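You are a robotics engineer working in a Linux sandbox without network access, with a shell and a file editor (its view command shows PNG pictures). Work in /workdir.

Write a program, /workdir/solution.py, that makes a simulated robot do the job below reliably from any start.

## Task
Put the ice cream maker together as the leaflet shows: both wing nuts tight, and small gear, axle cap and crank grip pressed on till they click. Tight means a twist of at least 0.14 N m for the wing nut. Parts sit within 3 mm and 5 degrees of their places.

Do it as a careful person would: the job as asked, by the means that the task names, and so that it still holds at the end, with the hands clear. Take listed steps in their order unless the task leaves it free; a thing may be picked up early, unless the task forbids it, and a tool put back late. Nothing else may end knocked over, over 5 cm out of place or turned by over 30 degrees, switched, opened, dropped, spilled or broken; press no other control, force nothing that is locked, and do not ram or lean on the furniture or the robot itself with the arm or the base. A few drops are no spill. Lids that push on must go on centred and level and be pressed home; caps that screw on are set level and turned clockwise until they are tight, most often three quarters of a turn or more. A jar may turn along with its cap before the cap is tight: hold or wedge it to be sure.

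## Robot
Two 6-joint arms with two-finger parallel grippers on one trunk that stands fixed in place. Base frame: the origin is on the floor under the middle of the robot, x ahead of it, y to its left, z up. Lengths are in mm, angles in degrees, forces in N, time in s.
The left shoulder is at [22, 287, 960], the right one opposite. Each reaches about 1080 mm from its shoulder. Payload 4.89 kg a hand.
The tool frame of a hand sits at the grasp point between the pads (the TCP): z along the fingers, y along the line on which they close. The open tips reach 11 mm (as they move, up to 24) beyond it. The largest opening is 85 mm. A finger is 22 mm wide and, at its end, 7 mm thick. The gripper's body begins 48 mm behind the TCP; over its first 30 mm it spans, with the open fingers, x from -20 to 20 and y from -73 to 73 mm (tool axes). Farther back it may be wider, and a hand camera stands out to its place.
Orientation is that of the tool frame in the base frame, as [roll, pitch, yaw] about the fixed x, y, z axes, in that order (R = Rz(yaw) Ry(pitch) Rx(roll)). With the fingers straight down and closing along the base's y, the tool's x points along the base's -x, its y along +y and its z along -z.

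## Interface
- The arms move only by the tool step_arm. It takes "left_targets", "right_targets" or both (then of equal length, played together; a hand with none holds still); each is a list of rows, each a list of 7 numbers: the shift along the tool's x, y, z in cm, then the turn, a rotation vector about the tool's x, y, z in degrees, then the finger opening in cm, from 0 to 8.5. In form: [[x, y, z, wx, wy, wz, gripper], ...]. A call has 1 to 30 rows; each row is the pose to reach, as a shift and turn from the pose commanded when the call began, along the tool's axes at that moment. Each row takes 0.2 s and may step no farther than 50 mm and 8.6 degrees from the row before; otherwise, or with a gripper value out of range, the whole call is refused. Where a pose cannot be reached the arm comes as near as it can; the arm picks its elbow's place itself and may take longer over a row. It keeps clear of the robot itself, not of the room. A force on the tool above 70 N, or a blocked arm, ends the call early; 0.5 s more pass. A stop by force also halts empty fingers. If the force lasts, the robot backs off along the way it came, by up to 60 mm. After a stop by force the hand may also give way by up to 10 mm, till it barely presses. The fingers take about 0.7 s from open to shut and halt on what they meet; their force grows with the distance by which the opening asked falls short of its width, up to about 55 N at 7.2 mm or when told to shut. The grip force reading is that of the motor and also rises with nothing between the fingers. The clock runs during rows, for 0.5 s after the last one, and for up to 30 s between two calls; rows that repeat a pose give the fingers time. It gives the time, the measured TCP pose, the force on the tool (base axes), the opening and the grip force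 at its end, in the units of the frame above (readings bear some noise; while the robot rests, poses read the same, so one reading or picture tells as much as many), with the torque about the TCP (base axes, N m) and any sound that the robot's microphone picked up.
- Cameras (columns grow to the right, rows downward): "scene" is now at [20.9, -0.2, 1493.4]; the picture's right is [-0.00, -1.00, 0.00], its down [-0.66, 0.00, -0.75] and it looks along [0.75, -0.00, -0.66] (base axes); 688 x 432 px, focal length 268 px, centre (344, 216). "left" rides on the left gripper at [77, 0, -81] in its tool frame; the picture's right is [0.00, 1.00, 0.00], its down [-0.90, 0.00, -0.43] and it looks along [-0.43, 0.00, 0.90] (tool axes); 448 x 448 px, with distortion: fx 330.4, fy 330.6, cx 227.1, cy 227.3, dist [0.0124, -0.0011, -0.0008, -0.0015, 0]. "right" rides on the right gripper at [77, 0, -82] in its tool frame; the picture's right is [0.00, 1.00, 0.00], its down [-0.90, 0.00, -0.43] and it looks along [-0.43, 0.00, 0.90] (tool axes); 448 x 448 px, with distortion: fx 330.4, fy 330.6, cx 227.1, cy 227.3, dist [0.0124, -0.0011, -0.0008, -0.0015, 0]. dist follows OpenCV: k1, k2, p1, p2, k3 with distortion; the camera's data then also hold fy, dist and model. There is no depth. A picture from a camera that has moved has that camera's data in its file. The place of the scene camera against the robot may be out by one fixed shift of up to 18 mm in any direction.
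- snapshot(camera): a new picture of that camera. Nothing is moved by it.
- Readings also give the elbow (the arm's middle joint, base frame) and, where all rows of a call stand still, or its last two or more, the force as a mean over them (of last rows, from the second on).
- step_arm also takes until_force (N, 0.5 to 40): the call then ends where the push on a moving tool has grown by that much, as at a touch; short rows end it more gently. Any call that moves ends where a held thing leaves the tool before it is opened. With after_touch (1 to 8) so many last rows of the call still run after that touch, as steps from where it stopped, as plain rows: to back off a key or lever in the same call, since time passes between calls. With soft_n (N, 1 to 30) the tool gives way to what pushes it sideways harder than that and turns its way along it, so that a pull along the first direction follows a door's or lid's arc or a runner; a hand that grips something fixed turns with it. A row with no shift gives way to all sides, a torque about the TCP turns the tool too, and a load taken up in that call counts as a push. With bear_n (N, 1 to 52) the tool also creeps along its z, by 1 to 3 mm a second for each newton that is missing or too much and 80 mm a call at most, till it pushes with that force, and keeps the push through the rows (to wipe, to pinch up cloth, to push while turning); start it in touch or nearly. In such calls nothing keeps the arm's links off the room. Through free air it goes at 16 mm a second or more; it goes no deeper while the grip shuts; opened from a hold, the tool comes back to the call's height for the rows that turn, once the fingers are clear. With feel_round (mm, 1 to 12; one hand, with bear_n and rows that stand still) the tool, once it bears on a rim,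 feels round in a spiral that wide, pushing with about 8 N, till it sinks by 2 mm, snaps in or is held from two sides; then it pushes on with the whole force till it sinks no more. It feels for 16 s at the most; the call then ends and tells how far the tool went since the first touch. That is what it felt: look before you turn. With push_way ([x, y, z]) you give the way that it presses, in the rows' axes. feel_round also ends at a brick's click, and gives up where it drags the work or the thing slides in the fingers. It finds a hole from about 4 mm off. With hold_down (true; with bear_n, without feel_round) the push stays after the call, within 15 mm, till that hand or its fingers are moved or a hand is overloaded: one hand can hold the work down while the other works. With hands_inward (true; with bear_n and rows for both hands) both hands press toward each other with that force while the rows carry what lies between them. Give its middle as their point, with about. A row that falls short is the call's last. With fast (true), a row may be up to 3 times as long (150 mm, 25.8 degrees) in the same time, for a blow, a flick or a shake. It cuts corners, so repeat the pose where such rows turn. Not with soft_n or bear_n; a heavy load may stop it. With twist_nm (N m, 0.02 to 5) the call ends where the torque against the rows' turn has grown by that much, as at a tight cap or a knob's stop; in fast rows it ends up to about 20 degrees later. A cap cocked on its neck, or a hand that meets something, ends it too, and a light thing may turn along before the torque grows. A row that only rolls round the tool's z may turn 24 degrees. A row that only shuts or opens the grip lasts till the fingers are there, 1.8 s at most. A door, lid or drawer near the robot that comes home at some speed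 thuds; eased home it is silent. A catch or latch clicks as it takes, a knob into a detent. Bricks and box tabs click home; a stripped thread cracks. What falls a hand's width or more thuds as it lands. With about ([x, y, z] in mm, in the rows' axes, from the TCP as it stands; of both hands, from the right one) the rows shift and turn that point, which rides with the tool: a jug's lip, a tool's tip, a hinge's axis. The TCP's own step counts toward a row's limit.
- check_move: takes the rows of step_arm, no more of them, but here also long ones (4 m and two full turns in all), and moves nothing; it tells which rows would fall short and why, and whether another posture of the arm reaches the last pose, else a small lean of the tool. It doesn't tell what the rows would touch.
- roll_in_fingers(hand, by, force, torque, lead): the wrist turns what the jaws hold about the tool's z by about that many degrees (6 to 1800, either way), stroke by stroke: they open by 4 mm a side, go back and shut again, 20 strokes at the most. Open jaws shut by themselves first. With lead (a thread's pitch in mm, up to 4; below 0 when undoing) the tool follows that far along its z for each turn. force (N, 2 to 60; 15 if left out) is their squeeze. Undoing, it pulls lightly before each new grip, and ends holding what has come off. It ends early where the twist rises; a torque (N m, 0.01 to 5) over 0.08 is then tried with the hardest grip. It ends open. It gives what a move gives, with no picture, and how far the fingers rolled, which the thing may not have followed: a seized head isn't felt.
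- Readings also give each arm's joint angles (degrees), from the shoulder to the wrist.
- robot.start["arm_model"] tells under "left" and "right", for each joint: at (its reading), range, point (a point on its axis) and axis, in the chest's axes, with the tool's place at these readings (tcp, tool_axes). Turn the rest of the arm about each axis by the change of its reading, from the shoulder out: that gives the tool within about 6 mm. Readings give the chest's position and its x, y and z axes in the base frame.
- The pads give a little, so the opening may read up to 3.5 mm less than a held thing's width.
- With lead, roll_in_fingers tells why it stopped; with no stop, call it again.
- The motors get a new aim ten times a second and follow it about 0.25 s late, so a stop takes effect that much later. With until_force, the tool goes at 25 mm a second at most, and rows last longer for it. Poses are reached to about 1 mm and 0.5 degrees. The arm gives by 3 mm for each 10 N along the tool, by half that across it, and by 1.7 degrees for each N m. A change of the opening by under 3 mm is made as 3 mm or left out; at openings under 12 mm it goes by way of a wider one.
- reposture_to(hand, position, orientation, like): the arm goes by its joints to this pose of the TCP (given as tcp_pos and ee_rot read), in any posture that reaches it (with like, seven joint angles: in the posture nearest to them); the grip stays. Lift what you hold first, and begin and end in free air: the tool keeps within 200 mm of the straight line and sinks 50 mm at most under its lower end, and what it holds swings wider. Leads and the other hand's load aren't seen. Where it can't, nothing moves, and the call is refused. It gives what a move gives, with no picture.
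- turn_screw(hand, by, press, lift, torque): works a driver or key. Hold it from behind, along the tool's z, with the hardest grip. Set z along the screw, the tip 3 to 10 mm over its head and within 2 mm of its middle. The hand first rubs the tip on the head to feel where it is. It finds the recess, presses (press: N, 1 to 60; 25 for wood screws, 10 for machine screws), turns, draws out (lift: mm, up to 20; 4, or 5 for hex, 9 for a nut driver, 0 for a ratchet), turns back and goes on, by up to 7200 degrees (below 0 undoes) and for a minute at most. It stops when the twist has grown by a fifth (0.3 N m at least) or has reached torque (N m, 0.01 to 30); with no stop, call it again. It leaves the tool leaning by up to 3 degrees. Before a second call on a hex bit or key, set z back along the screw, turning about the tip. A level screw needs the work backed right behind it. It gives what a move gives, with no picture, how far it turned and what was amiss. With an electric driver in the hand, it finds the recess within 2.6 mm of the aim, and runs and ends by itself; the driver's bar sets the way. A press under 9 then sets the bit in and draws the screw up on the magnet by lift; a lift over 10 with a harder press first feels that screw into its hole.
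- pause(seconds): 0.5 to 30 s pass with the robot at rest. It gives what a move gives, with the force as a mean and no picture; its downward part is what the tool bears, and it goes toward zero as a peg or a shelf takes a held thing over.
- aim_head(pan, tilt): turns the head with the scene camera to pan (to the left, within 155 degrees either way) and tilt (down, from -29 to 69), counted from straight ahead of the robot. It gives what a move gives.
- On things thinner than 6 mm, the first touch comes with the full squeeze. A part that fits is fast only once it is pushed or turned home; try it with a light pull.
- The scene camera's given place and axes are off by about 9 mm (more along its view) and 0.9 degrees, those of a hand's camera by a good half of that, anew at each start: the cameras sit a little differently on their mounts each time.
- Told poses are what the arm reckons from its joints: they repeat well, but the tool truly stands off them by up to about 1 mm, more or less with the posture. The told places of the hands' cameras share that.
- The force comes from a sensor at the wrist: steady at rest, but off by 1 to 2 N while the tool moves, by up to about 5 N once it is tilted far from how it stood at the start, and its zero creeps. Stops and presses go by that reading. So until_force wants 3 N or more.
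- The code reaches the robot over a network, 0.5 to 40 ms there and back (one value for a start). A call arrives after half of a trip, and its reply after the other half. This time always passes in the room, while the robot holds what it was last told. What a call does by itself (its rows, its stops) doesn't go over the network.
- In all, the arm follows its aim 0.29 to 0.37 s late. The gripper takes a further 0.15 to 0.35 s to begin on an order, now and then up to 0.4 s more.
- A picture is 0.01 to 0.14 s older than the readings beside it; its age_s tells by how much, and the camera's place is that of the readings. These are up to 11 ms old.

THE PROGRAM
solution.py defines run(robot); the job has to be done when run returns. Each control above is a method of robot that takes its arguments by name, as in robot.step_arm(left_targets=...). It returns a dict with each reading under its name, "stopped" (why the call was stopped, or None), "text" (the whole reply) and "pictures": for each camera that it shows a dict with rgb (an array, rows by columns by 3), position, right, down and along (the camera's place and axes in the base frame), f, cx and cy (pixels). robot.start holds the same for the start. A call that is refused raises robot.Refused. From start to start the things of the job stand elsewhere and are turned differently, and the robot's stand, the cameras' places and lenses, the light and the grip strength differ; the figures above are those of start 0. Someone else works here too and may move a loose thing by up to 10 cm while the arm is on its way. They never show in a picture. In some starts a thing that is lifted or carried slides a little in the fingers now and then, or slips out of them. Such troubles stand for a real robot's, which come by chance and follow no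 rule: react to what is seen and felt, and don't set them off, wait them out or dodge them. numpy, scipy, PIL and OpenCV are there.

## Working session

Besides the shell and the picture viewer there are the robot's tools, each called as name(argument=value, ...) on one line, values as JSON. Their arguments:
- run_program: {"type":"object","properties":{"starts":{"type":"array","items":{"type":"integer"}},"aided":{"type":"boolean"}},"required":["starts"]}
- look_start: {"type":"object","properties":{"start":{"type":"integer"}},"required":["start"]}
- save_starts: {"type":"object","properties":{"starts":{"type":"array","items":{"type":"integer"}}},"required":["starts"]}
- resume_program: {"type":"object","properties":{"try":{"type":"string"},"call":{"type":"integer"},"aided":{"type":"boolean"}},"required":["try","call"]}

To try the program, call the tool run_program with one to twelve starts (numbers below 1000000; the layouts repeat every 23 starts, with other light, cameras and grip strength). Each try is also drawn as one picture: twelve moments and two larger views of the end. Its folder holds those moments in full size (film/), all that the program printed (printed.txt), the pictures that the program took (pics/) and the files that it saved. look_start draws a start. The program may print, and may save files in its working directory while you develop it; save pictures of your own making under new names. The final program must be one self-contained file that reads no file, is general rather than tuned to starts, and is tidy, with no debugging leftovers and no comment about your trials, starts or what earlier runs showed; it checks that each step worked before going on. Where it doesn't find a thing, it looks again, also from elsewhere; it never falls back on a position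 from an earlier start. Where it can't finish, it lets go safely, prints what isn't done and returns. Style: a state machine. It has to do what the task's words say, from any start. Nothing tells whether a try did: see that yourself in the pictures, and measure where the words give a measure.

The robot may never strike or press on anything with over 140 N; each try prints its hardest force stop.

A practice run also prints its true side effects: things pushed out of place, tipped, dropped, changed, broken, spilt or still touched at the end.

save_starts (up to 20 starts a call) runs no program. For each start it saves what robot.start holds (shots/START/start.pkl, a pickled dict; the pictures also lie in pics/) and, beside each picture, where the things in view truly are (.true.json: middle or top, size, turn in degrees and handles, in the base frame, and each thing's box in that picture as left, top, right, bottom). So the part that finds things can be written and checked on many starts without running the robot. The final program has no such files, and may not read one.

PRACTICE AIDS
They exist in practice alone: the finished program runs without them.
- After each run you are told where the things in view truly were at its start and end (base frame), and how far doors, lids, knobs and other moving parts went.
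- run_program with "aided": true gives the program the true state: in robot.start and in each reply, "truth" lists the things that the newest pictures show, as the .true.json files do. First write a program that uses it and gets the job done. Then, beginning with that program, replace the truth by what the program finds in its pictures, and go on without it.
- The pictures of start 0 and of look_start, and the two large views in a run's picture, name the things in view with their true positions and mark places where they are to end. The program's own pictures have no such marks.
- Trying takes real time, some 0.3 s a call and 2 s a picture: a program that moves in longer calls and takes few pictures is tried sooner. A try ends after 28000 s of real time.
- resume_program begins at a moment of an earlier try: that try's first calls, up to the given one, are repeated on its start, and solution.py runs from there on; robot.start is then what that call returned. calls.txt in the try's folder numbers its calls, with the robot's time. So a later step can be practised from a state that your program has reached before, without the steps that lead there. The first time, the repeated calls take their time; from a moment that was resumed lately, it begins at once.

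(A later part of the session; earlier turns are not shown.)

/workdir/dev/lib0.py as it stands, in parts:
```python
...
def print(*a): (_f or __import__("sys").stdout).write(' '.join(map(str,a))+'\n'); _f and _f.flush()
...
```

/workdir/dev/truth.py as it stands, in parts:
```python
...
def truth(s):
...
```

```bash
cd /workdir && cat dev/lib0.py dev/x0.py
```

```text
import numpy as np, cv2, pickle, time
from scipy.spatial.transform import Rotation as Rot
def rpy(r): return Rot.from_euler('xyz',r,degrees=True).as_matrix()
def Rz(a): return Rot.from_euler('z',a,degrees=True).as_matrix()
def Ry(a): return Rot.from_euler('y',a,degrees=True).as_matrix()
def Rx(a): return Rot.from_euler('x',a,degrees=True).as_matrix()
def unit(v): return np.asarray(v,float)/np.linalg.norm(v)
DOWN=np.diag([-1.,1,-1]); UP=np.array([0,0,1.])
SIDE={'left':1,'right':-1}
def ik(h,p,R):
    s=SIDE[h]; z=R[:,2]; W=np.asarray(p)-242*z-np.array([60,420*s,960])
    r=np.hypot(W[0],W[1])
    az=np.arctan2(W[1],W[0])+s*np.arcsin(min(1,134/r))
    u=np.array([np.cos(az),np.sin(az),0]); n=np.array([-u[1],u[0],0])
    w=unit(np.cross(z,n)); V=W-100*w; a,b=V@u,V[2]
    c=(a*a+b*b-425**2-392**2)/(2*425*392)
    if abs(c)>1: return None
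    e=np.arccos(c); sh=np.arctan2(a,b)-np.arctan2(392*np.sin(e),425+392*c)
    x=-R[:,0]; roll=np.arctan2(np.cross(w,x)@-z,w@x)
    return np.degrees([-s*az,sh,e,sh+e+np.arctan2(w[2],w@u),np.pi/2+s*np.arcsin(z@n),s*roll])
def fk(h,q):
    s=SIDE[h]; az,sh,e,w1,w2,roll=np.radians(q); az=-s*az
    u=np.array([np.cos(az),np.sin(az),0]); n=np.array([-u[1],u[0],0])
    el=w1-sh-e; w=np.cos(el)*u+np.sin(el)*UP; b=s*(w2-np.pi/2)
    z=np.cos(b)*np.cross(n,w)*-1*-1+np.sin(b)*n
    x=-(np.cos(s*roll)*w+np.sin(s*roll)*np.cross(-z,w))
    p=np.array([60,420*s,960])-s*134*n+425*(np.sin(sh)*u+np.cos(sh)*UP)+392*(np.sin(sh+e)*u+np.cos(sh+e)*UP)+100*w+242*z
    return p,np.c_[x,np.cross(z,x),z]
def tool(yaw=0,tilt=0): return Rz(yaw)@Ry(-tilt)@DOWN
_f=open('log.txt','w') if __name__!='lib0' else None
def print(*a): (_f or __import__("sys").stdout).write(' '.join(map(str,a))+'\n'); _f and _f.flush()
class B:
    def __init__(s,robot):
        s.r=robot; s.last=robot.start; s.g={h:min(85,robot.start[h+'_width']) for h in SIDE}; s.shots=[]; s.verbose=True
    def pose(s,h): return np.array(s.last[h+'_tcp_pos'],float),rpy(s.last[h+'_ee_rot'])
    def rows(s,h,rows,**kw):
        s.last=s.r.step_arm(**{h+'_targets':[[float(x) for x in r] for r in rows]},**kw); return s.last
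    def rep(s,h,tag=''):
        L=s.last; extra=[l for l in L['text'].split('\n') if not l.startswith(('left_','right_','chest','head','time','left joints','right joints','truth','stopped in row'))]
        print(f"[{L['time']}] {tag} p{L[h+'_tcp_pos']} r{L[h+'_ee_rot']} F{L[h+'_wrist_force']} T{L[h+'_ft_torque']} w{L[h+'_width']} gf{L[h+'_gripper_force']} el{L[h+'_joint angles'][3]} {(L['stopped'] or '')[8:75]} {extra or ''}".replace(', ',','))
    def move(s,h,p,R=None,g=None,step=45,settle=2,tag='move',**kw):
        p=np.array(p,float)
        if g is not None: s.g[h]=g
        p0,R0=s.pose(h)
        if R is None: R=R0
        q0,q1=ik(h,p0,R0),ik(h,p,R)
        ang=np.degrees(Rot.from_matrix(R0.T@R).magnitude())
        if ang>30 and q0 is not None and q1 is not None:
            f=lambda t: fk(h,q0+(q1-q0)*t)[1]
            ang=sum(np.degrees(Rot.from_matrix(f(t).T@f(t+.1)).magnitude()) for t in np.arange(10)/10)*1.15
        else:
            w=Rot.from_matrix(R0.T@R).as_rotvec(); f=lambda t: R0@Rot.from_rotvec(w*t).as_matrix()
        n=max(1,int(np.ceil(max(np.linalg.norm(p-p0)/step,ang/8))))
        path=[(p0+(p-p0)*k/n,f(k/n)) for k in range(1,n+1)]; path+=[path[-1]]*settle
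        while path:
            part,path=path[:30],path[30:]
            s.rows(h,[[*(R0.T@(a-p0)/10),*Rot.from_matrix(R0.T@b).as_rotvec(degrees=True),s.g[h]/10] for a,b in part],**kw)
            p0,R0=part[-1]
            if s.last['stopped']: break
        if s.verbose: s.rep(h,tag)
        return s.last
    def fine(s,h,p,R=None):
        v=s.verbose; s.verbose=False
        s.move(h,p,R); s.move(h,p,R,settle=1); s.verbose=v
        if v: s.rep(h,'fine')
    def shift(s,h,d,step=45,settle=0,tag='shift',**kw):
        p0,R0=s.pose(h); return s.move(h,p0+d,R0,step=step,settle=settle,tag=tag,**kw)
    def grip(s,h,g):
        s.g[h]=g; s.rows(h,[[0]*6+[g/10]]*2); s.rep(h,'grip')
    def snap(s,c,tag=''):
        r=s.r.snapshot(camera=c); s.last["truth"]=r.get("truth")
        d=dict(r['pictures'][c]); d['cam']=c; d['tag']=tag; d['truth']=r.get('truth')
        if c!='scene': d['p'],d['R']=s.pose(c); d['width']=s.last[c+'_width']
        s.shots.append(d); return d
    def save(s,name='shots.pkl'): pickle.dump(s.shots,open(name,'wb'))
    def look(s,h,target,dist,az=0,zen=25,roll=0,tag='',zmin=0):
        R=Rz(az)@Ry(-(zen-25.5))@DOWN
        al=R@np.array([-0.4305,0,0.9026]); R=Rot.from_rotvec(al*np.radians(roll)).as_matrix()@R
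        p=np.array(target)-al*dist-R@np.array([77,0,-81.]); q=ik(h,p,R)
        if q is None or q[2]<10 or abs(q[5])>172 or p[2]<zmin: print('skip',tag,az,zen,roll,p.round()); return None
        s.move(h,p,R,settle=4,tag=tag); return s.snap(h,tag)
    def truth(s,name=None):
        for t in s.last.get('truth') or []:
            if name is None or t['name'].endswith(name): print('   truth',t['name'],t['centre'],t['yaw'],t['tilt'],t['foot_top_z'])
def tip(w): return 24-13*((w-10)/75)**2
def tcp(c,R,w,d,ox=0): return np.array(c,float)-R[:,2]*(tip(w)-d)-R[:,0]*ox
def tr(b,name,k=0): return [t for t in b.last['truth'] if name in t['name']][k]
def down(b,h,dist,step=2,f=5,tag='down',**kw):
    return b.shift(h,[0,0,-dist],step=step,until_force=f,tag=tag,**kw)
def pick(b,h,c,R,w,d,opening,ox=0,high=1000,g=0):
    p=tcp(c,R,w,d,ox); b.verbose=False; b.move(h,[p[0],p[1],high],R,g=opening,settle=0); b.move(h,p+[0,0,25],R,settle=0); b.move(h,p,R); b.verbose=True; b.grip(h,g)
    return p
def seen(b,h,name,tag=''):
    b.snap(h,tag or name); b.truth(name)
def near(b,name,p): return min([t for t in b.last['truth'] if name in t['name']],key=lambda t:np.linalg.norm(np.array(t['centre'])-p))
def fork(b,h,st,y,z,slow_after,hold=None):
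    s=SIDE[h]; end=-85 if h=='right' else -125
    y=end+40+(y-end-40)%180
    b.verbose=False; b.move(h,[*st,z+50],tool(y,0),g=44); b.move(h,[*st,z],tool(y,0)); b.verbose=True
    for k in range(18):
        tot=y-end if k==0 else 190; m=int(np.ceil(tot/(23.9 if k<slow_after else 9.6)))
        b.rows(h,[[0]*6+[1.7]]+[[0,0,0,0,0,tot*(i+1)/m,1.7] for i in range(m)],twist_nm=0.1); b.rep(h,'fork')
        stop=b.last['stopped']
        if stop or k%4==1: seen(b,h,'nut'); b.truth('tub')
        if stop: return True
        b.rows(h,[[0,0,0,0,0,0,4.4]]+[[0,0,0,0,0,-190*(i+1)/8,4.4] for i in range(8)])
```

```bash
cd /workdir && cat dev/geo.py dev/g1.py dev/g2.py dev/g3.py dev/ba.py dev/head.py dev/truth.py dev/show.py dev/mock.py dev/mont.py
```

```text
exec(open('/workdir/dev/head.py').read()); exec(open('/workdir/src/10_geometry.py').read()); exec(open('/workdir/src/30_vision.py').read())
sys.path.insert(0,'/workdir/dev')
from ba import campose
from mont import mont
S=pickle.load(open('/workdir/runs/006_start4/shots.pkl','rb')); D=pickle.load(open('/workdir/runs/006_start4/cal.pkl','rb'))
def view(k):
    s=S[k]; p,R=campose(s,D[s['cam']]); v=View(s,frame(p,R))
    v.tool=frame(s['p'],s['R']); w=s['width']
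    v.blockers=[(Shape(box((-13,13),(sg*(w/2-1),sg*(w/2+30)),(-50,12))),v.tool) for sg in(1,-1)]
    return v
def draw(v,items,sc=None,size=440):
    P=np.vstack([v.outline(sh,po,900)[1] for sh,po in items])
    c=(P.min(0)+P.max(0))/2; r=(P.max(0)-P.min(0)).max()/2+6; sc=size/2/r
    M=np.array([[-sc,0,size/2+sc*c[0]],[0,-sc,size/2+sc*c[1]]])
    im=cv2.warpAffine(np.ascontiguousarray(v.picture['rgb'][...,::-1]),M,(size,size),flags=cv2.INTER_CUBIC)
    for p in P@M[:,:2].T+M[:,2]: cv2.circle(im,tuple(np.round(p).astype(int)),1,(255,0,255),-1)
    return im
def pfit(fn,par,pose,ks,free,dof=(0,1,2),reaches=(6,4,3,2,2,2)):
    V=[view(k) for k in ks]; par=dict(par); free=free.split()
    for reach in reaches:
        sh=fn(**par); A=[];b=[];W=[]
        dV=[(fn(**{**par,k:par[k]+0.01}).vertices-sh.vertices)/0.01 for k in free]
        for v in V:
            X,px,n=v.outline(sh,pose,500)
            if not len(X): continue
            off,tr=v.edges_near(px,n,reach); g=v.gradient(X,n)
            loc=apply(inverse(pose),X); a,c=sh.vertices[sh.edges.T]; d=c-a
            t=np.clip(((loc[:,None]-a)*d).sum(2)/(d*d).sum(1),0,1); e=np.argmin(np.linalg.norm(loc[:,None]-a-t[...,None]*d,axis=2),1); t=t[np.arange(len(e)),e][:,None]
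            J=[((q[sh.edges[e,0]]*(1-t)+q[sh.edges[e,1]]*t)@pose[:3,:3].T*g).sum(1) for q in dV]
            Jp=np.c_[g,np.cross(X-pose[:3,3],g)*np.pi/180][:,list(dof)]
            A.append(np.column_stack(J+[Jp]));b.append(off);W.append(tr)
        A,b,W=np.vstack(A),np.concatenate(b),np.concatenate(W); x=np.zeros(A.shape[1])
        for it in range(6):
            w=W/(1+((b-A@x)/(reach/4))**2); x=np.linalg.solve(A.T@(A*w[:,None])+np.eye(len(x))*1,A.T@(w*b))
        for k,dx in zip(free,x): par[k]+=dx
        d=np.zeros(6); d[list(dof)]=x[len(free):]
        pose=frame(pose[:3,3]+d[:3],Rotation.from_rotvec(d[3:],degrees=True).as_matrix()@pose[:3,:3])
    print(fn.__name__,pose[:3,3].round(2),Rotation.from_matrix(pose[:3,:3]).as_euler('xyz',degrees=True).round(1),{k:round(float(par[k]),2) for k in free},'res',np.median(abs(b-A@x)).round(2))
    return [draw(v,[(fn(**par),pose)]) for v in V]
def P(x,y,z,yaw=0): return frame((x,y,z),turn(UP,yaw))
def teeth(n,root,tip,wr,wm,wt,phase=0):
    mid=(root+tip)/2; t=np.array([(root,-wr),(mid,-wm),(tip,-wt),(tip,wt),(mid,wm),(root,wr)])
    return np.vstack([t@turn(UP,phase+360*k/n)[:2,:2].T for k in range(n)])
exec(open('/workdir/dev/geo.py').read())
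ims=[]
def bush(R,r,h,H,hole): return Shape(lathe([(r,0),(r,h),(R,h),(R,H),(hole,H),(hole,0)],closed=True))
ims+=pfit(bush,dict(R=12,r=8,h=7,H=17,hole=5.3),P(791,411,759),[17,18,19,20],'R r h H hole')[2:]
def spacer(R,H,hole): return Shape(lathe([(R,0),(R,H),(hole,H),(hole,0)],closed=True))
ims+=pfit(spacer,dict(R=12,H=9,hole=5.3),P(882,378,759),[21,22,23,24],'R H hole')[3:]
def cap(R,h,r,H): return Shape(lathe([(R,0),(R,h),(r,H)]))
ims+=pfit(cap,dict(R=9,h=13,r=4,H=16),P(680,-285,759),[51,52,53,54],'R h r H')[2:3]
def gear(root,tip,wr,wm,wt,H,hole): return Shape(prism(teeth(10,root,tip,wr,wm,wt),0,H),rod(hole,0,H))
ims+=pfit(gear,dict(root=11.3,tip=17.5,wr=2.2,wm=2,wt=.8,H=10,hole=5.2),P(833,-382,759,0),[47,48,49,50],'root tip wr wm wt H hole',(0,1,2,5))[1:3]
def wheel(root,tip,wr,wm,wt,H,hole,rh,Rh,pin,Rp,Hp): return Shape(prism(teeth(30,root,tip,wr,wm,wt,6),0,H),rod(hole,0,H),*[rod(rh,0,H,c) for c in circle(Rh,6)[1:]],lathe([(pin,H),(pin,Hp-1),(pin-1,Hp)],(Rp,0)))
ims+=pfit(wheel,dict(root=38.5,tip=44.5,wr=2.7,wm=2,wt=.7,H=10,hole=5,rh=6.8,Rh=23.5,pin=4,Rp=32,Hp=30),P(715,-180,759,0),[43,44,45,46],'root tip wr wm wt H hole rh Rh pin Rp Hp',(0,1,2,5))[1:3]
def bridge(L,w,H,pl,pw,a0,a1,al,ae,at,hole,hs,ys,ax,ar,aH):
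    o=[(-w,-L),(w,-L),(w,-a0),(al,-a1),(ae,-at),(ae,at),(al,a1),(w,a0),(w,L),(-w,L)]
    return Shape(prism(o,0,H),*[box((sx*w,sx*pw),(sy*pl,sy*L),(0,H)) for sx in(1,-1) for sy in(1,-1)],rod(hole,0,H),rod(hs,0,H,(0,ys)),rod(hs,0,H,(0,-ys)),lathe([(ar,H),(ar,aH-1),(ar-1,aH)],(ax,0)))
ims+=pfit(bridge,dict(L=88,w=15,H=9,pl=62,pw=27,a0=20,a1=13,al=64,ae=70,at=6,hole=8.5,hs=4,ys=74,ax=56,ar=5,aH=39),P(840,-230,767,0),[39,40,41,42],'L w H pl pw a0 a1 al ae at hole hs ys ax ar aH',(0,1,2,5),(8,6,4,3,2,2,2))[::3]
def nut(R,h,hole,t,**k):
    o=np.array([[k[f'x{i}'],k[f'z{i}']] for i in range(7)]); w=placed(prism(o,-t,t),frame(rotation=turn((1,0,0),90)))
    return Shape(lathe([(R,0),(R,h),(hole,h),(hole,0)],closed=True),w,placed(w,frame(rotation=turn(UP,180))))
o=[(6,1.5),(13.5,5.5),(17.5,13),(16.5,17.5),(13,19),(9,16),(5.5,8.5)]
par=dict(R=7,h=9,hole=3.2,t=1.6,**{f'{c}{i}':v for i,p in enumerate(o) for c,v in zip('xz',p)})
ims+=pfit(nut,par,P(644,173,759,-49),[25,26,27,28,11],' '.join(par),(0,1,2,5))[:3:2]
def cover(R,h0,h1,r,h2,H,hole): return Shape(lathe([(R,h0),(R,h1),(r,h2),(r,H),(hole,H),(hole,h0)],closed=True,count=48))
ims+=pfit(cover,dict(R=44,h0=4,h1=6,r=11,h2=14,H=22,hole=5.5),P(870,290,759),[14,15,16,21,22,23,24],'R h0 h1 r h2 H hole',(0,1))[1:3]
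def can(R,Rb,H,t,fl,sr,sh,si): return Shape(lathe([(Rb,0),(R,H),(R-t,H),(Rb-t,fl)],count=48),lathe([(sr,fl),(sr,sh),(si,sh),(si,fl)],closed=True))
ims+=pfit(can,dict(R=42.5,Rb=42,H=78,t=1.5,fl=2,sr=8,sh=8,si=5.5),P(837,172,759),[8,9,10,11,13,0],'R Rb H t fl sr sh si',(0,1))[:3:2]
cv2.imwrite('/workdir/dev/m.png',mont(ims,4))
exec(open('/workdir/dev/geo.py').read())
ims=[]
def wheel(root,tip,wr,wm,wt,H,hole,rh,Rh,pin,Rp,Hp): return Shape(prism(teeth(28,root,tip,wr,wm,wt,180/28),0,H),rod(hole,0,H),*[rod(rh,0,H,c) for c in circle(Rh,6)[1:]],lathe([(pin,H),(pin,Hp-1),(pin-1,Hp)],(Rp,0)))
ims+=pfit(wheel,dict(root=38.3,tip=44.8,wr=2.9,wm=2,wt=.8,H=10,hole=5,rh=6.7,Rh=24,pin=4,Rp=31,Hp=30),P(715,-180,760,0),[43,44,45,46],'root tip wr wm wt H hole rh Rh pin Rp Hp',(0,1,2,5))[1:2]
def bridge(L,w,H,pl,pw,a0,a1,al,ae,at,hole,hs,ys,ax,ar,aH):
    o=[(-w,-L),(w,-L),(w,-a0),(al,-a1),(ae,-at),(ae,at),(al,a1),(w,a0),(w,L),(-w,L)]
    return Shape(prism(o,0,H,(0,0)),*[box((sx*w,sx*pw),(sy*pl,sy*L),(0,H)) for sx in(1,-1) for sy in(1,-1)],rod(hole,0,H),rod(hs,0,H,(0,ys)),rod(hs,0,H,(0,-ys)),lathe([(ar,H),(ar,aH-1),(ar-1,aH)],(ax,0)))
ims+=pfit(bridge,dict(L=88,w=14,H=9,pl=63,pw=27,a0=20,a1=13,al=64,ae=70,at=8,hole=8.2,hs=3.3,ys=73.5,ax=57,ar=4.7,aH=39),P(840,-230,767.5,0),[39,40,41,42],'L w H pl pw a0 a1 al ae at hole hs ys ax ar aH',(0,1,2,5),(3,2,2,2))[3:]
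def tub(R,Rb,H,t,fl,Ri,ro,ri,rh,y0,y1,lx,z0,z1,sr,ys,sH,px,p0,p1,pz):
    o=[lathe([(Rb,0),(R,H),(R-t,H),(Ri,fl)],count=48),lathe([(ro,fl),(ro,rh),(ri,rh),(ri,fl)],closed=True,count=48)]
    for s in(1,-1): o+=[box((-lx,lx),(s*y0,s*y1),(z0,z1)),rod(sr,z1,sH,(0,s*ys)),box((-px,px),(s*p0,s*p1),(pz,z0))]
    return Shape(*o)
par=dict(R=78,Rb=68,H=78,t=9,fl=10,Ri=60,ro=46,ri=43,rh=16,y0=65,y1=82,lx=26,z0=101,z1=107,sr=3,ys=73.5,sH=129,px=12,p0=68,p1=81,pz=78)
ims+=pfit(tub,par,P(840,0,760),[0,1,2,3,4,5,6,7,9,10,12,31,32,33,34,35,36,37,38],' '.join(par),(0,1,5),(8,6,4,3,2,2,2))[0:15:2]
def dasher(r,H,W,t,z0,z1,z2,z3,z4,z5,b):
    return Shape(lathe([(r,0),(r,H-1),(r-1,H)]),box((-t,t),(-W,W),(z0,z1)),box((-t,t),(-W,W),(z2,z3)),box((-t,t),(-W,W),(z4,z5)),box((-t,t),(W-b,W),(z0,z5)),box((-t,t),(-W+b,-W),(z0,z5)))
par=dict(r=4.7,H=121,W=36.5,t=2,z0=9,z1=18,z2=31,z3=40,z4=54,z5=63,b=7)
ims+=pfit(dasher,par,P(725,170,760),[11,12,13,8,9,10],' '.join(par),(0,1,3,4,5),(4,3,2,2,2))[:3]
def grip(hole,**k): return Shape(lathe([(k['r0'],0)]+[(k[f'r{i}'],k[f'z{i}']) for i in range(1,6)]),rod(hole,0,10))
par=dict(hole=4,r0=8.5,r1=7.8,z1=8,r2=10.7,z2=21,r3=11.3,z3=27,r4=9.5,z4=33,r5=4.5,z5=36)
print([t for k in (55,56,57,58) for t in S[k]['truth'] if 'grip' in t['name']])
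for ks in ([56],[55],[58],[57]):
    t=[t for t in S[ks[0]]['truth'] if 'grip' in t['name']][0]
    R=turn((0,1,0),86); po=frame(np.array(t['centre'])+[0,0,1]-R[:,2]*18,R)
    ims+=pfit(grip,par,po,ks,'',(0,1,5),(8,6,4,3,2,2))
    if ks[0]==56: pass
cv2.imwrite('/workdir/dev/m.png',mont(ims,4))
exec(open('/workdir/dev/geo.py').read())
ims=[]
for k,T,ax in [(64,frame((619.7,-199.9,999.9),turn(UP,90)@np.diag([-1.,1,-1])),1),(65,frame((619.7,-199.9,999.9),turn(UP,90)@np.diag([-1.,1,-1])),1),(66,frame((619.7,-199.9,999.9),turn(UP,90)@np.diag([-1.,1,-1])),1),(59,frame((620,-200,1000),np.diag([-1.,1,-1])),0)]:
    v=view(k); a,z=np.meshgrid(np.arange(-110,110,0.5),np.arange(-220,40,0.5)); X=np.zeros(a.shape+(3,)); X[...,ax]=a; X[...,2]=z
    if ax==1: X[...,0]=0
    px,_=v.project(apply(T,X)); im=(255*(np.clip(v.sample(px),0,255)/255)**0.55).astype(np.uint8)[...,::-1].copy()
    for g in range(-100,101,20): cv2.line(im,(220+2*g,0),(220+2*g,520),(255,0,255) if g==0 else (0,255,255),1) if g%40==0 else None; cv2.putText(im,str(g),(208+2*g,515),0,.35,(0,0,255),1)
    for g in range(-220,41,20): cv2.line(im,(0,440+2*g),(440,440+2*g),(255,0,255) if g==0 else (0,255,255),1); cv2.putText(im,str(g),(0,438+2*g),0,.35,(0,0,255),1)
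    ims.append(im)
cv2.imwrite('/workdir/dev/m.png',mont(ims,4))
import sys,pickle,cv2,numpy as np,itertools
from scipy.spatial.transform import Rotation as Rot
from scipy.optimize import least_squares
def campose(s,d=np.zeros(6)):
    R=np.c_[s['right'],s['down'],s['along']]; U,_,Vt=np.linalg.svd(R); R=U@Vt
    return s['position']+R@d[:3],R@Rot.from_rotvec(d[3:],degrees=True).as_matrix()
def K(s): return np.array([[s['f'],0,s['cx']],[0,s['fy'],s['cy']],[0,0,1]])
def calib(S,cam,verbose=True):
    S=[s for s in S if s['cam']==cam]; sift=cv2.SIFT_create(contrastThreshold=0.02,enable_precise_upscale=True); F=[]
    for s in S:
        g=cv2.cvtColor(s['rgb'],cv2.COLOR_RGB2GRAY); k,d=sift.detectAndCompute(g,None)
        x=cv2.undistortPoints(np.array([p.pt for p in k],float)[:,None],K(s),s['dist'])[:,0]
        F.append((np.c_[x,np.ones(len(x))],d))
    M=[]; bf=cv2.BFMatcher()
    for i,j in itertools.combinations(range(len(S)),2):
        m=[a for a,b in bf.knnMatch(F[i][1],F[j][1],k=2) if a.distance<0.7*b.distance]
        if len(m)>8 and np.linalg.norm(S[i]['position']-S[j]['position'])>30: M.append((i,j,F[i][0][[a.queryIdx for a in m]],F[j][0][[a.trainIdx for a in m]]))
    def res(d):
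        P=[campose(s,d) for s in S]; r=[]
        for i,j,a,b in M:
            t=P[j][0]-P[i][0]; u=a@P[i][1].T; v=b@P[j][1].T
            n1=np.cross(t,u); n2=np.cross(t,v)
            r.append(330*(n1*v).sum(1)/np.sqrt((n1**2).sum(1)+(n2**2).sum(1)))
        return np.concatenate(r)
    d=np.zeros(6)
    for sc in (4,1.5,0.5):
        o=least_squares(res,d,loss='cauchy',f_scale=sc); d=o.x
    r=res(d)
    if verbose: print(cam,d.round(2),len(r),np.median(abs(r)).round(2),np.median(abs(res(d*0))).round(2),(np.sqrt(np.diag(np.linalg.inv(o.jac.T@o.jac)))*0.5).round(3))
    return d
if __name__=='__main__':
    S=pickle.load(open(sys.argv[1],'rb'))
    D={c:calib(S,c) for c in('left','right')}
    for c in D: calib([s for s in S if s['tag']=='tub'],c)
    pickle.dump(D,open(sys.argv[1].replace('shots','cal'),'wb'))
import numpy as np, cv2, pickle, time, sys, os
from scipy.spatial.transform import Rotation
from scipy.optimize import least_squares
import json,glob
def truth(s):
    d={}
    for f in sorted(glob.glob(f'/workdir/shots/{s}/pics/*.true.json')):
        for t in json.load(open(f))['things']:
            d[(t['name'],tuple(t['centre']))]=t
    T=list(d.values())
    b=[t for t in T if 'maker work board' in t['name']]
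    if b and not any('tub' in t['name'] for t in T): T.append({'name':'ice cream maker tub','centre':[b[0]['centre'][0]+50,b[0]['centre'][1],824.],'yaw':-90.,'tilt':0,'foot_top_z':[759,889]})
    return T
import sys,pickle,cv2,numpy as np
sys.path.insert(0,'/workdir/dev')
from mont import mont
def show(S,idx,cols=4,sc=1.0,crop=None,out='/workdir/dev/m.png'):
    ims=[]
    for k in idx:
        i=np.ascontiguousarray(S[k]['rgb'][::-1,::-1,::-1] if S[k]['cam']!='scene' else S[k]['rgb'][...,::-1])
        if crop: i=i[221-crop:221+crop,221-crop:221+crop]
        i=cv2.resize(i,None,fx=sc,fy=sc,interpolation=cv2.INTER_CUBIC if sc>1 else cv2.INTER_AREA)
        cv2.putText(i,f"{k} {S[k]['tag']}",(3,14),0,0.5,(255,0,255),1); ims.append(i)
    cv2.imwrite(out,mont(ims,cols))
if __name__=='__main__':
    S=pickle.load(open(sys.argv[1],'rb'))
    idx=eval(sys.argv[2]) if len(sys.argv)>2 and sys.argv[2]!='all' else range(len(S))
    show(S,idx,int(sys.argv[3]) if len(sys.argv)>3 else 4,float(sys.argv[4]) if len(sys.argv)>4 else 1,int(sys.argv[5]) if len(sys.argv)>5 else None)
"""Kinematics-only stand-in for dry runs."""
import sys,pickle,copy,runpy,os,numpy as np
sys.path.insert(0,'/workdir/dev')
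from scipy.spatial.transform import Rotation as Rot
from lib0 import ik,rpy
from truth import truth
class Mock:
    class Refused(Exception): pass
    def __init__(s,n):
        s.start=pickle.load(open(f'/workdir/shots/{n}/start.pkl','rb')); s.start['truth']=truth(n); s.st=dict(s.start); s.n=0
    def reply(s): s.n+=1; r=dict(s.st); r['pictures']={}; return r
    def step_arm(s,left_targets=None,right_targets=None,**kw):
        for h,rows in (('left',left_targets),('right',right_targets)):
            if rows is None: continue
            assert 1<=len(rows)<=30
            p0=np.array(s.st[h+'_tcp_pos']); R0=rpy(s.st[h+'_ee_rot']); pp,RR=p0,R0
            for r in rows:
                p=p0+R0@np.array(r[:3])*10; R=R0@Rot.from_rotvec(r[3:6],degrees=True).as_matrix()
                w=Rot.from_matrix(RR.T@R).as_rotvec(degrees=True)
                assert kw.get("fast") or np.linalg.norm(p-pp)<=50.01 and (np.linalg.norm(w)<=8.6 or (np.hypot(*w[:2])<1e-3 and abs(w[2])<=24)) and 0<=r[6]<=8.5,(r,w)
                q=ik(h,p,R)
                if q is None or abs(q[5])>175: print('MOCK unreachable',h,p.round(),q)
                pp,RR=p,R
            s.st[h+'_tcp_pos']=list(p.round(1).tolist()); s.st[h+'_ee_rot']=Rot.from_matrix(R).as_euler('xyz',degrees=True).round(1).tolist(); s.st[h+'_width']=r[6]*10
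            s.st['time']=round(s.st['time']+.2*len(rows)+.5,1)
        return s.reply()
    def snapshot(s,camera): s.n+=1; return {'stopped':None,'text':'','pictures':{camera:s.start['pictures'][camera]},'truth':s.start['truth']}
    def __getattr__(s,k): return lambda **kw: s.reply()
if __name__=='__main__':
    m=Mock(int(sys.argv[1])); os.makedirs('/tmp/mock',exist_ok=True); os.chdir('/tmp/mock')
    runpy.run_path('/workdir/solution.py')['run'](m); print('calls',m.n,'time',m.st['time'])
import sys,cv2,numpy as np
def mont(ims,cols):
    h=max(i.shape[0] for i in ims); w=max(i.shape[1] for i in ims)
    rows=(len(ims)+cols-1)//cols
    o=np.zeros((rows*h,cols*w,3),np.uint8)
    for k,i in enumerate(ims):
        o[k//cols*h:k//cols*h+i.shape[0],k%cols*w:k%cols*w+i.shape[1]]=i
    return o
if __name__=='__main__':
    out=sys.argv[1]; cols=int(sys.argv[2]); sc=float(sys.argv[3])
    ims=[]
    for f in sys.argv[4:]:
        i=cv2.imread(f); i=cv2.resize(i,None,fx=sc,fy=sc,interpolation=cv2.INTER_CUBIC if sc>1 else cv2.INTER_AREA)
        cv2.putText(i,f.split('/')[-1][:-4],(3,14),0,0.5,(255,0,255),1)
        ims.append(i)
    cv2.imwrite(out,mont(ims,cols))
```

```bash
cd /workdir && ls shots/0 shots/0/pics runs/016_start27 && python -c "
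import pickle
d=pickle.load(open('shots/0/start.pkl','rb'))
for k,v in d.items():
    if k=='pictures':
        for c,p in v.items(): print(c,{a:(b if a!='rgb' else b.shape) for a,b in p.items()})
    else: print(k,str(v)[:600])
" && cat shots/0/pics/000_scene.true.json | head -c 3000
```

```text
runs/016_start27:
calls.txt
film
film.png
log.txt
pics
printed.txt
shots.pkl
solution.py

shots/0:
pics
start.pkl

shots/0/pics:
000_left.json
000_left.png
000_left.true.json
000_right.json
000_right.png
000_right.true.json
000_scene.json
000_scene.png
000_scene.true.json
stopped None
text time: 0.0
left_tcp_pos: [542.6, 142.1, 1111.5]
left_ee_rot: [-180.0, 0.0, -180.0]
left_wrist_force: [0.0, 0.0, 0.0]
left_ft_torque: [0.0, 0.0, 0.0]
left_width: 85.3
left_gripper_force: 0.0
left_joint angles: [16.0, 6.6, 0.0, 87.6, 94.3, 90.0, 16.0]
left_elbow: [105.0, 399.9, 1381.7]
right_tcp_pos: [470.5, -382.1, 1064.1]
right_ee_rot: [-179.8, 0.1, -180.0]
right_wrist_force: [0.0, 0.0, 0.0]
right_ft_torque: [0.0, 0.0, 0.0]
right_width: 85.3
right_gripper_force: 0.0
right_joint angles: [-13.6, -13.1, 0.0, 113.1, 100.1, 90.2, -13.5]
right_elbow: [-32.0, -391.0, 1374.1]
chest position: [-0.1, -0.
time 0.0
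left_tcp_pos [542.6, 142.1, 1111.5]
left_ee_rot [-180.0, 0.0, -180.0]
left_wrist_force [0.0, 0.0, 0.0]
left_ft_torque [0.0, 0.0, 0.0]
left_width 85.3
left_gripper_force 0.0
left_joint angles [16.0, 6.6, 0.0, 87.6, 94.3, 90.0, 16.0]
left_elbow [105.0, 399.9, 1381.7]
right_tcp_pos [470.5, -382.1, 1064.1]
right_ee_rot [-179.8, 0.1, -180.0]
right_wrist_force [0.0, 0.0, 0.0]
right_ft_torque [0.0, 0.0, 0.0]
right_width 85.3
right_gripper_force 0.0
right_joint angles [-13.6, -13.1, 0.0, 113.1, 100.1, 90.2, -13.5]
right_elbow [-32.0, -391.0, 1374.1]
chest position [-0.1, -0.0, 960.0]
chest axes [[1.0, -0.0004, 0.0], [0.0004, 1.0, 0.0], [0.0, 0.0, 1.0]]
head pan, tilt [-0.1, 41.6]
scene {'position': array([ 2.0900e+01, -2.0000e-01,  1.4934e+03]), 'right': array([-0.0024, -1.    ,  0.    ]), 'down': array([-0.6645,  0.0016, -0.7473]), 'along': array([ 0.7473, -0.0018, -0.6645]), 'f': 268.4, 'cx': 344.0, 'cy': 216.0, 'age_s': 0.028, 'rgb': (432, 688, 3)}
right {'position': array([ 393. , -381.8, 1145.8]), 'right': array([-4.0e-04,  1.0e+00, -2.4e-03]), 'down': array([0.9018, 0.0014, 0.4322]), 'along': array([ 0.4322, -0.002 , -0.9018]), 'f': 330.4, 'cx': 227.1, 'cy': 227.3, 'fy': 330.6, 'dist': array([ 0.0124, -0.0011, -0.0008, -0.0015,  0.    ]), 'model': 'radial', 'age_s': 0.036, 'rgb': (448, 448, 3)}
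left {'position': array([ 465.5,  142.4, 1192.8]), 'right': array([-9.e-04,  1.e+00,  2.e-04]), 'down': array([9.022e-01, 7.000e-04, 4.313e-01]), 'along': array([ 4.313e-01,  6.000e-04, -9.022e-01]), 'f': 330.4, 'cx': 227.1, 'cy': 227.3, 'fy': 330.6, 'dist': array([ 0.0124, -0.0011, -0.0008, -0.0015,  0.    ]), 'model': 'radial', 'age_s': 0.031, 'rgb': (448, 448, 3)}
arm_model {'left': {'at': [15.97, 6.63, 0.0, 87.56, 94.25, 89.97, 15.98], 'range': [[-170.0, 170.0], [-95.0, 112.0], [0.0, 0.0], [2.0, 164.0], [-66.0, 273.0], [-170.0, 170.0], [-175.0, 175.0]], 'point': [[60.0, 420.0, 0.0], [22.0, 287.3, 0.0], [22.0, 287.3, 0.0], [105.3, 399.8, 422.2], [481.2, 292.2, 393.5], [446.2, 170.1, 393.5], [542.4, 142.5, 293.6]], 'axis': [[0.0, 0.0, -1.0], [0.2751, 0.9614, 0.0], [0.0, 0.0, 0.0], [0.2751, 0.9614, 0.0], [-0.2751, -0.9614, 0.0], [0.9614, -0.2751, 0.001], [-0.0008, 0.0007, 1.0]], 'slides': [False, False, False, False, False, False, False], 'tcp': [542.6, 142.4, 151.
{"time_s": 0.0, "things": [{"name": "cream can", "centre": [835.0, 101.0, 798.0], "size": [85.0, 85.0, 78.0], "yaw": 164.0, "tilt": 0, "foot_top_z": [759.0, 837.0], "box": [308, 197, 331, 225]}, {"name": "dasher", "centre": [725.0, 120.0, 820.0], "size": [73.0, 10.0, 121.0], "yaw": -90.0, "tilt": 0, "foot_top_z": [759.0, 880.0], "box": [302, 213, 322, 238]}, {"name": "can cover", "centre": [903.0, 271.0, 770.0], "size": [88.0, 88.0, 22.0], "yaw": 144.0, "tilt": 0, "foot_top_z": [759.0, 780.0], "box": [271, 200, 292, 213]}, {"name": "gear bridge", "centre": [934.0, -296.0, 781.0], "size": [176.0, 97.0, 39.0], "yaw": -104.0, "tilt": 14, "foot_top_z": [746.0, 816.0], "box": [392, 192, 436, 211]}, {"name": "flanged bush", "centre": [807.0, 339.0, 767.0], "size": [24.0, 24.0, 17.0], "yaw": -130.0, "tilt": 0, "foot_top_z":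 [759.0, 776.0], "box": [256, 218, 263, 224]}, {"name": "wheel spacer", "centre": [760.0, 231.0, 763.0], "size": [24.0, 24.0, 9.0], "yaw": -124.0, "tilt": 0, "foot_top_z": [759.0, 768.0]}, {"name": "crank wheel", "centre": [730.0, -208.0, 774.0], "size": [89.0, 89.0, 30.0], "yaw": 116.0, "tilt": 0, "foot_top_z": [759.0, 789.0], "box": [388, 228, 413, 246]}, {"name": "wing nut", "centre": [963.0, 86.0, 757.0], "size": [33.0, 14.0, 18.0], "yaw": -134.0, "tilt": 90, "foot_top_z": [750.0, 764.0]}, {"name": "wing nut", "centre": [671.0, 358.0, 766.0], "size": [33.0, 14.0, 18.0], "yaw": 107.0, "tilt": 90, "foot_top_z": [753.0, 778.0]}, {"name": "small gear", "centre": [776.0, -403.0, 764.0], "size": [34.0, 35.0, 10.0], "yaw": -1.0, "tilt": 0, "foot_top_z": [759.0, 769.0], "box": [444, 225, 454, 232]}, {"name": "axle cap", "centre": [676.0, -308.0, 767.0], "size": [18.0, 18.0, 16.0], "yaw": -26.0, "tilt": 0, "foot_top_z": [759.0, 775.0]}, {"name": "crank grip", "centre": [729.0, -388.0, 770.0], "size": [23.0, 23.0, 36.0], "yaw": -91.0, "tilt": 85, "foot_top_z": [753.0, 787.0], "box": [445, 231, 453, 241]}]}
```

View /workdir/start0/pics/000_scene.png

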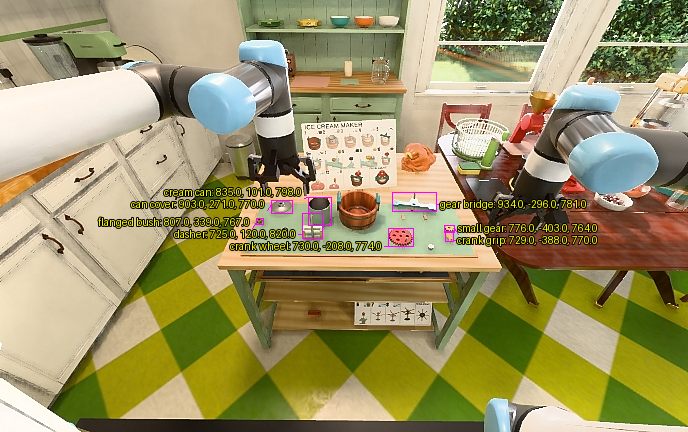

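```bash
cd /workdir && python - <<'E'
import sys; sys.path.insert(0,'dev')
from truth import truth
import numpy as np
names=['can','dasher','cover','bridge','bush','spacer','wheel','small gear','cap','grip','nut']
for s in range(23):
    T=truth(s)+ (truth(s+23) if s+23<40 else [])
    tub=[t for t in T if 'tub' in t['name']][0]
    out=f"{s:2d} tub{tub['centre'][0]:.0f},{tub['centre'][1]:.0f} |"
    seen=set()
    for n in names:
        for t in truth(s):
            if (t['name'].endswith(n) ) :
                c=t['centre']; k=(n,tuple(c))
                if k in seen: continue
                seen.add(k)
                out+=f" {n[-4:]}({c[0]-tub['centre'][0]:.0f},{c[1]-tub['centre'][1]:.0f},{c[2]:.0f}"+(f" y{t['yaw']:.0f}" if n in('bridge','nut','grip') else '')+(f" t{t['tilt']}" if t['tilt'] else '')+")"
    print(out)
E
```

```text
 0 tub840,-50 | can(-5,151,798) sher(-115,170,820) over(63,321,770) idge(94,-246,781 y-104 t14) bush(-33,389,767) acer(-80,281,763) heel(-110,-158,774) gear(-64,-353,764) cap(-164,-258,767) grip(-111,-338,770 y-91 t85) nut(123,136,757 y-134 t90) nut(-169,408,766 y107 t90)
 1 tub840,0 | can(-29,177,798) sher(-115,170,820) over(-122,411,770) idge(50,-309,782 y-33 t5) bush(29,402,767) acer(-98,280,763) heel(-150,-46,774) gear(-95,-290,764) cap(-160,-285,767) grip(-106,-227,770 y-55 t86) nut(-147,73,766 y-154 t90) nut(-189,323,766 y-54 t90)Traceback (most recent call last):
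  File "<stdin>", line 7, in <module>
IndexError: list index out of range
```

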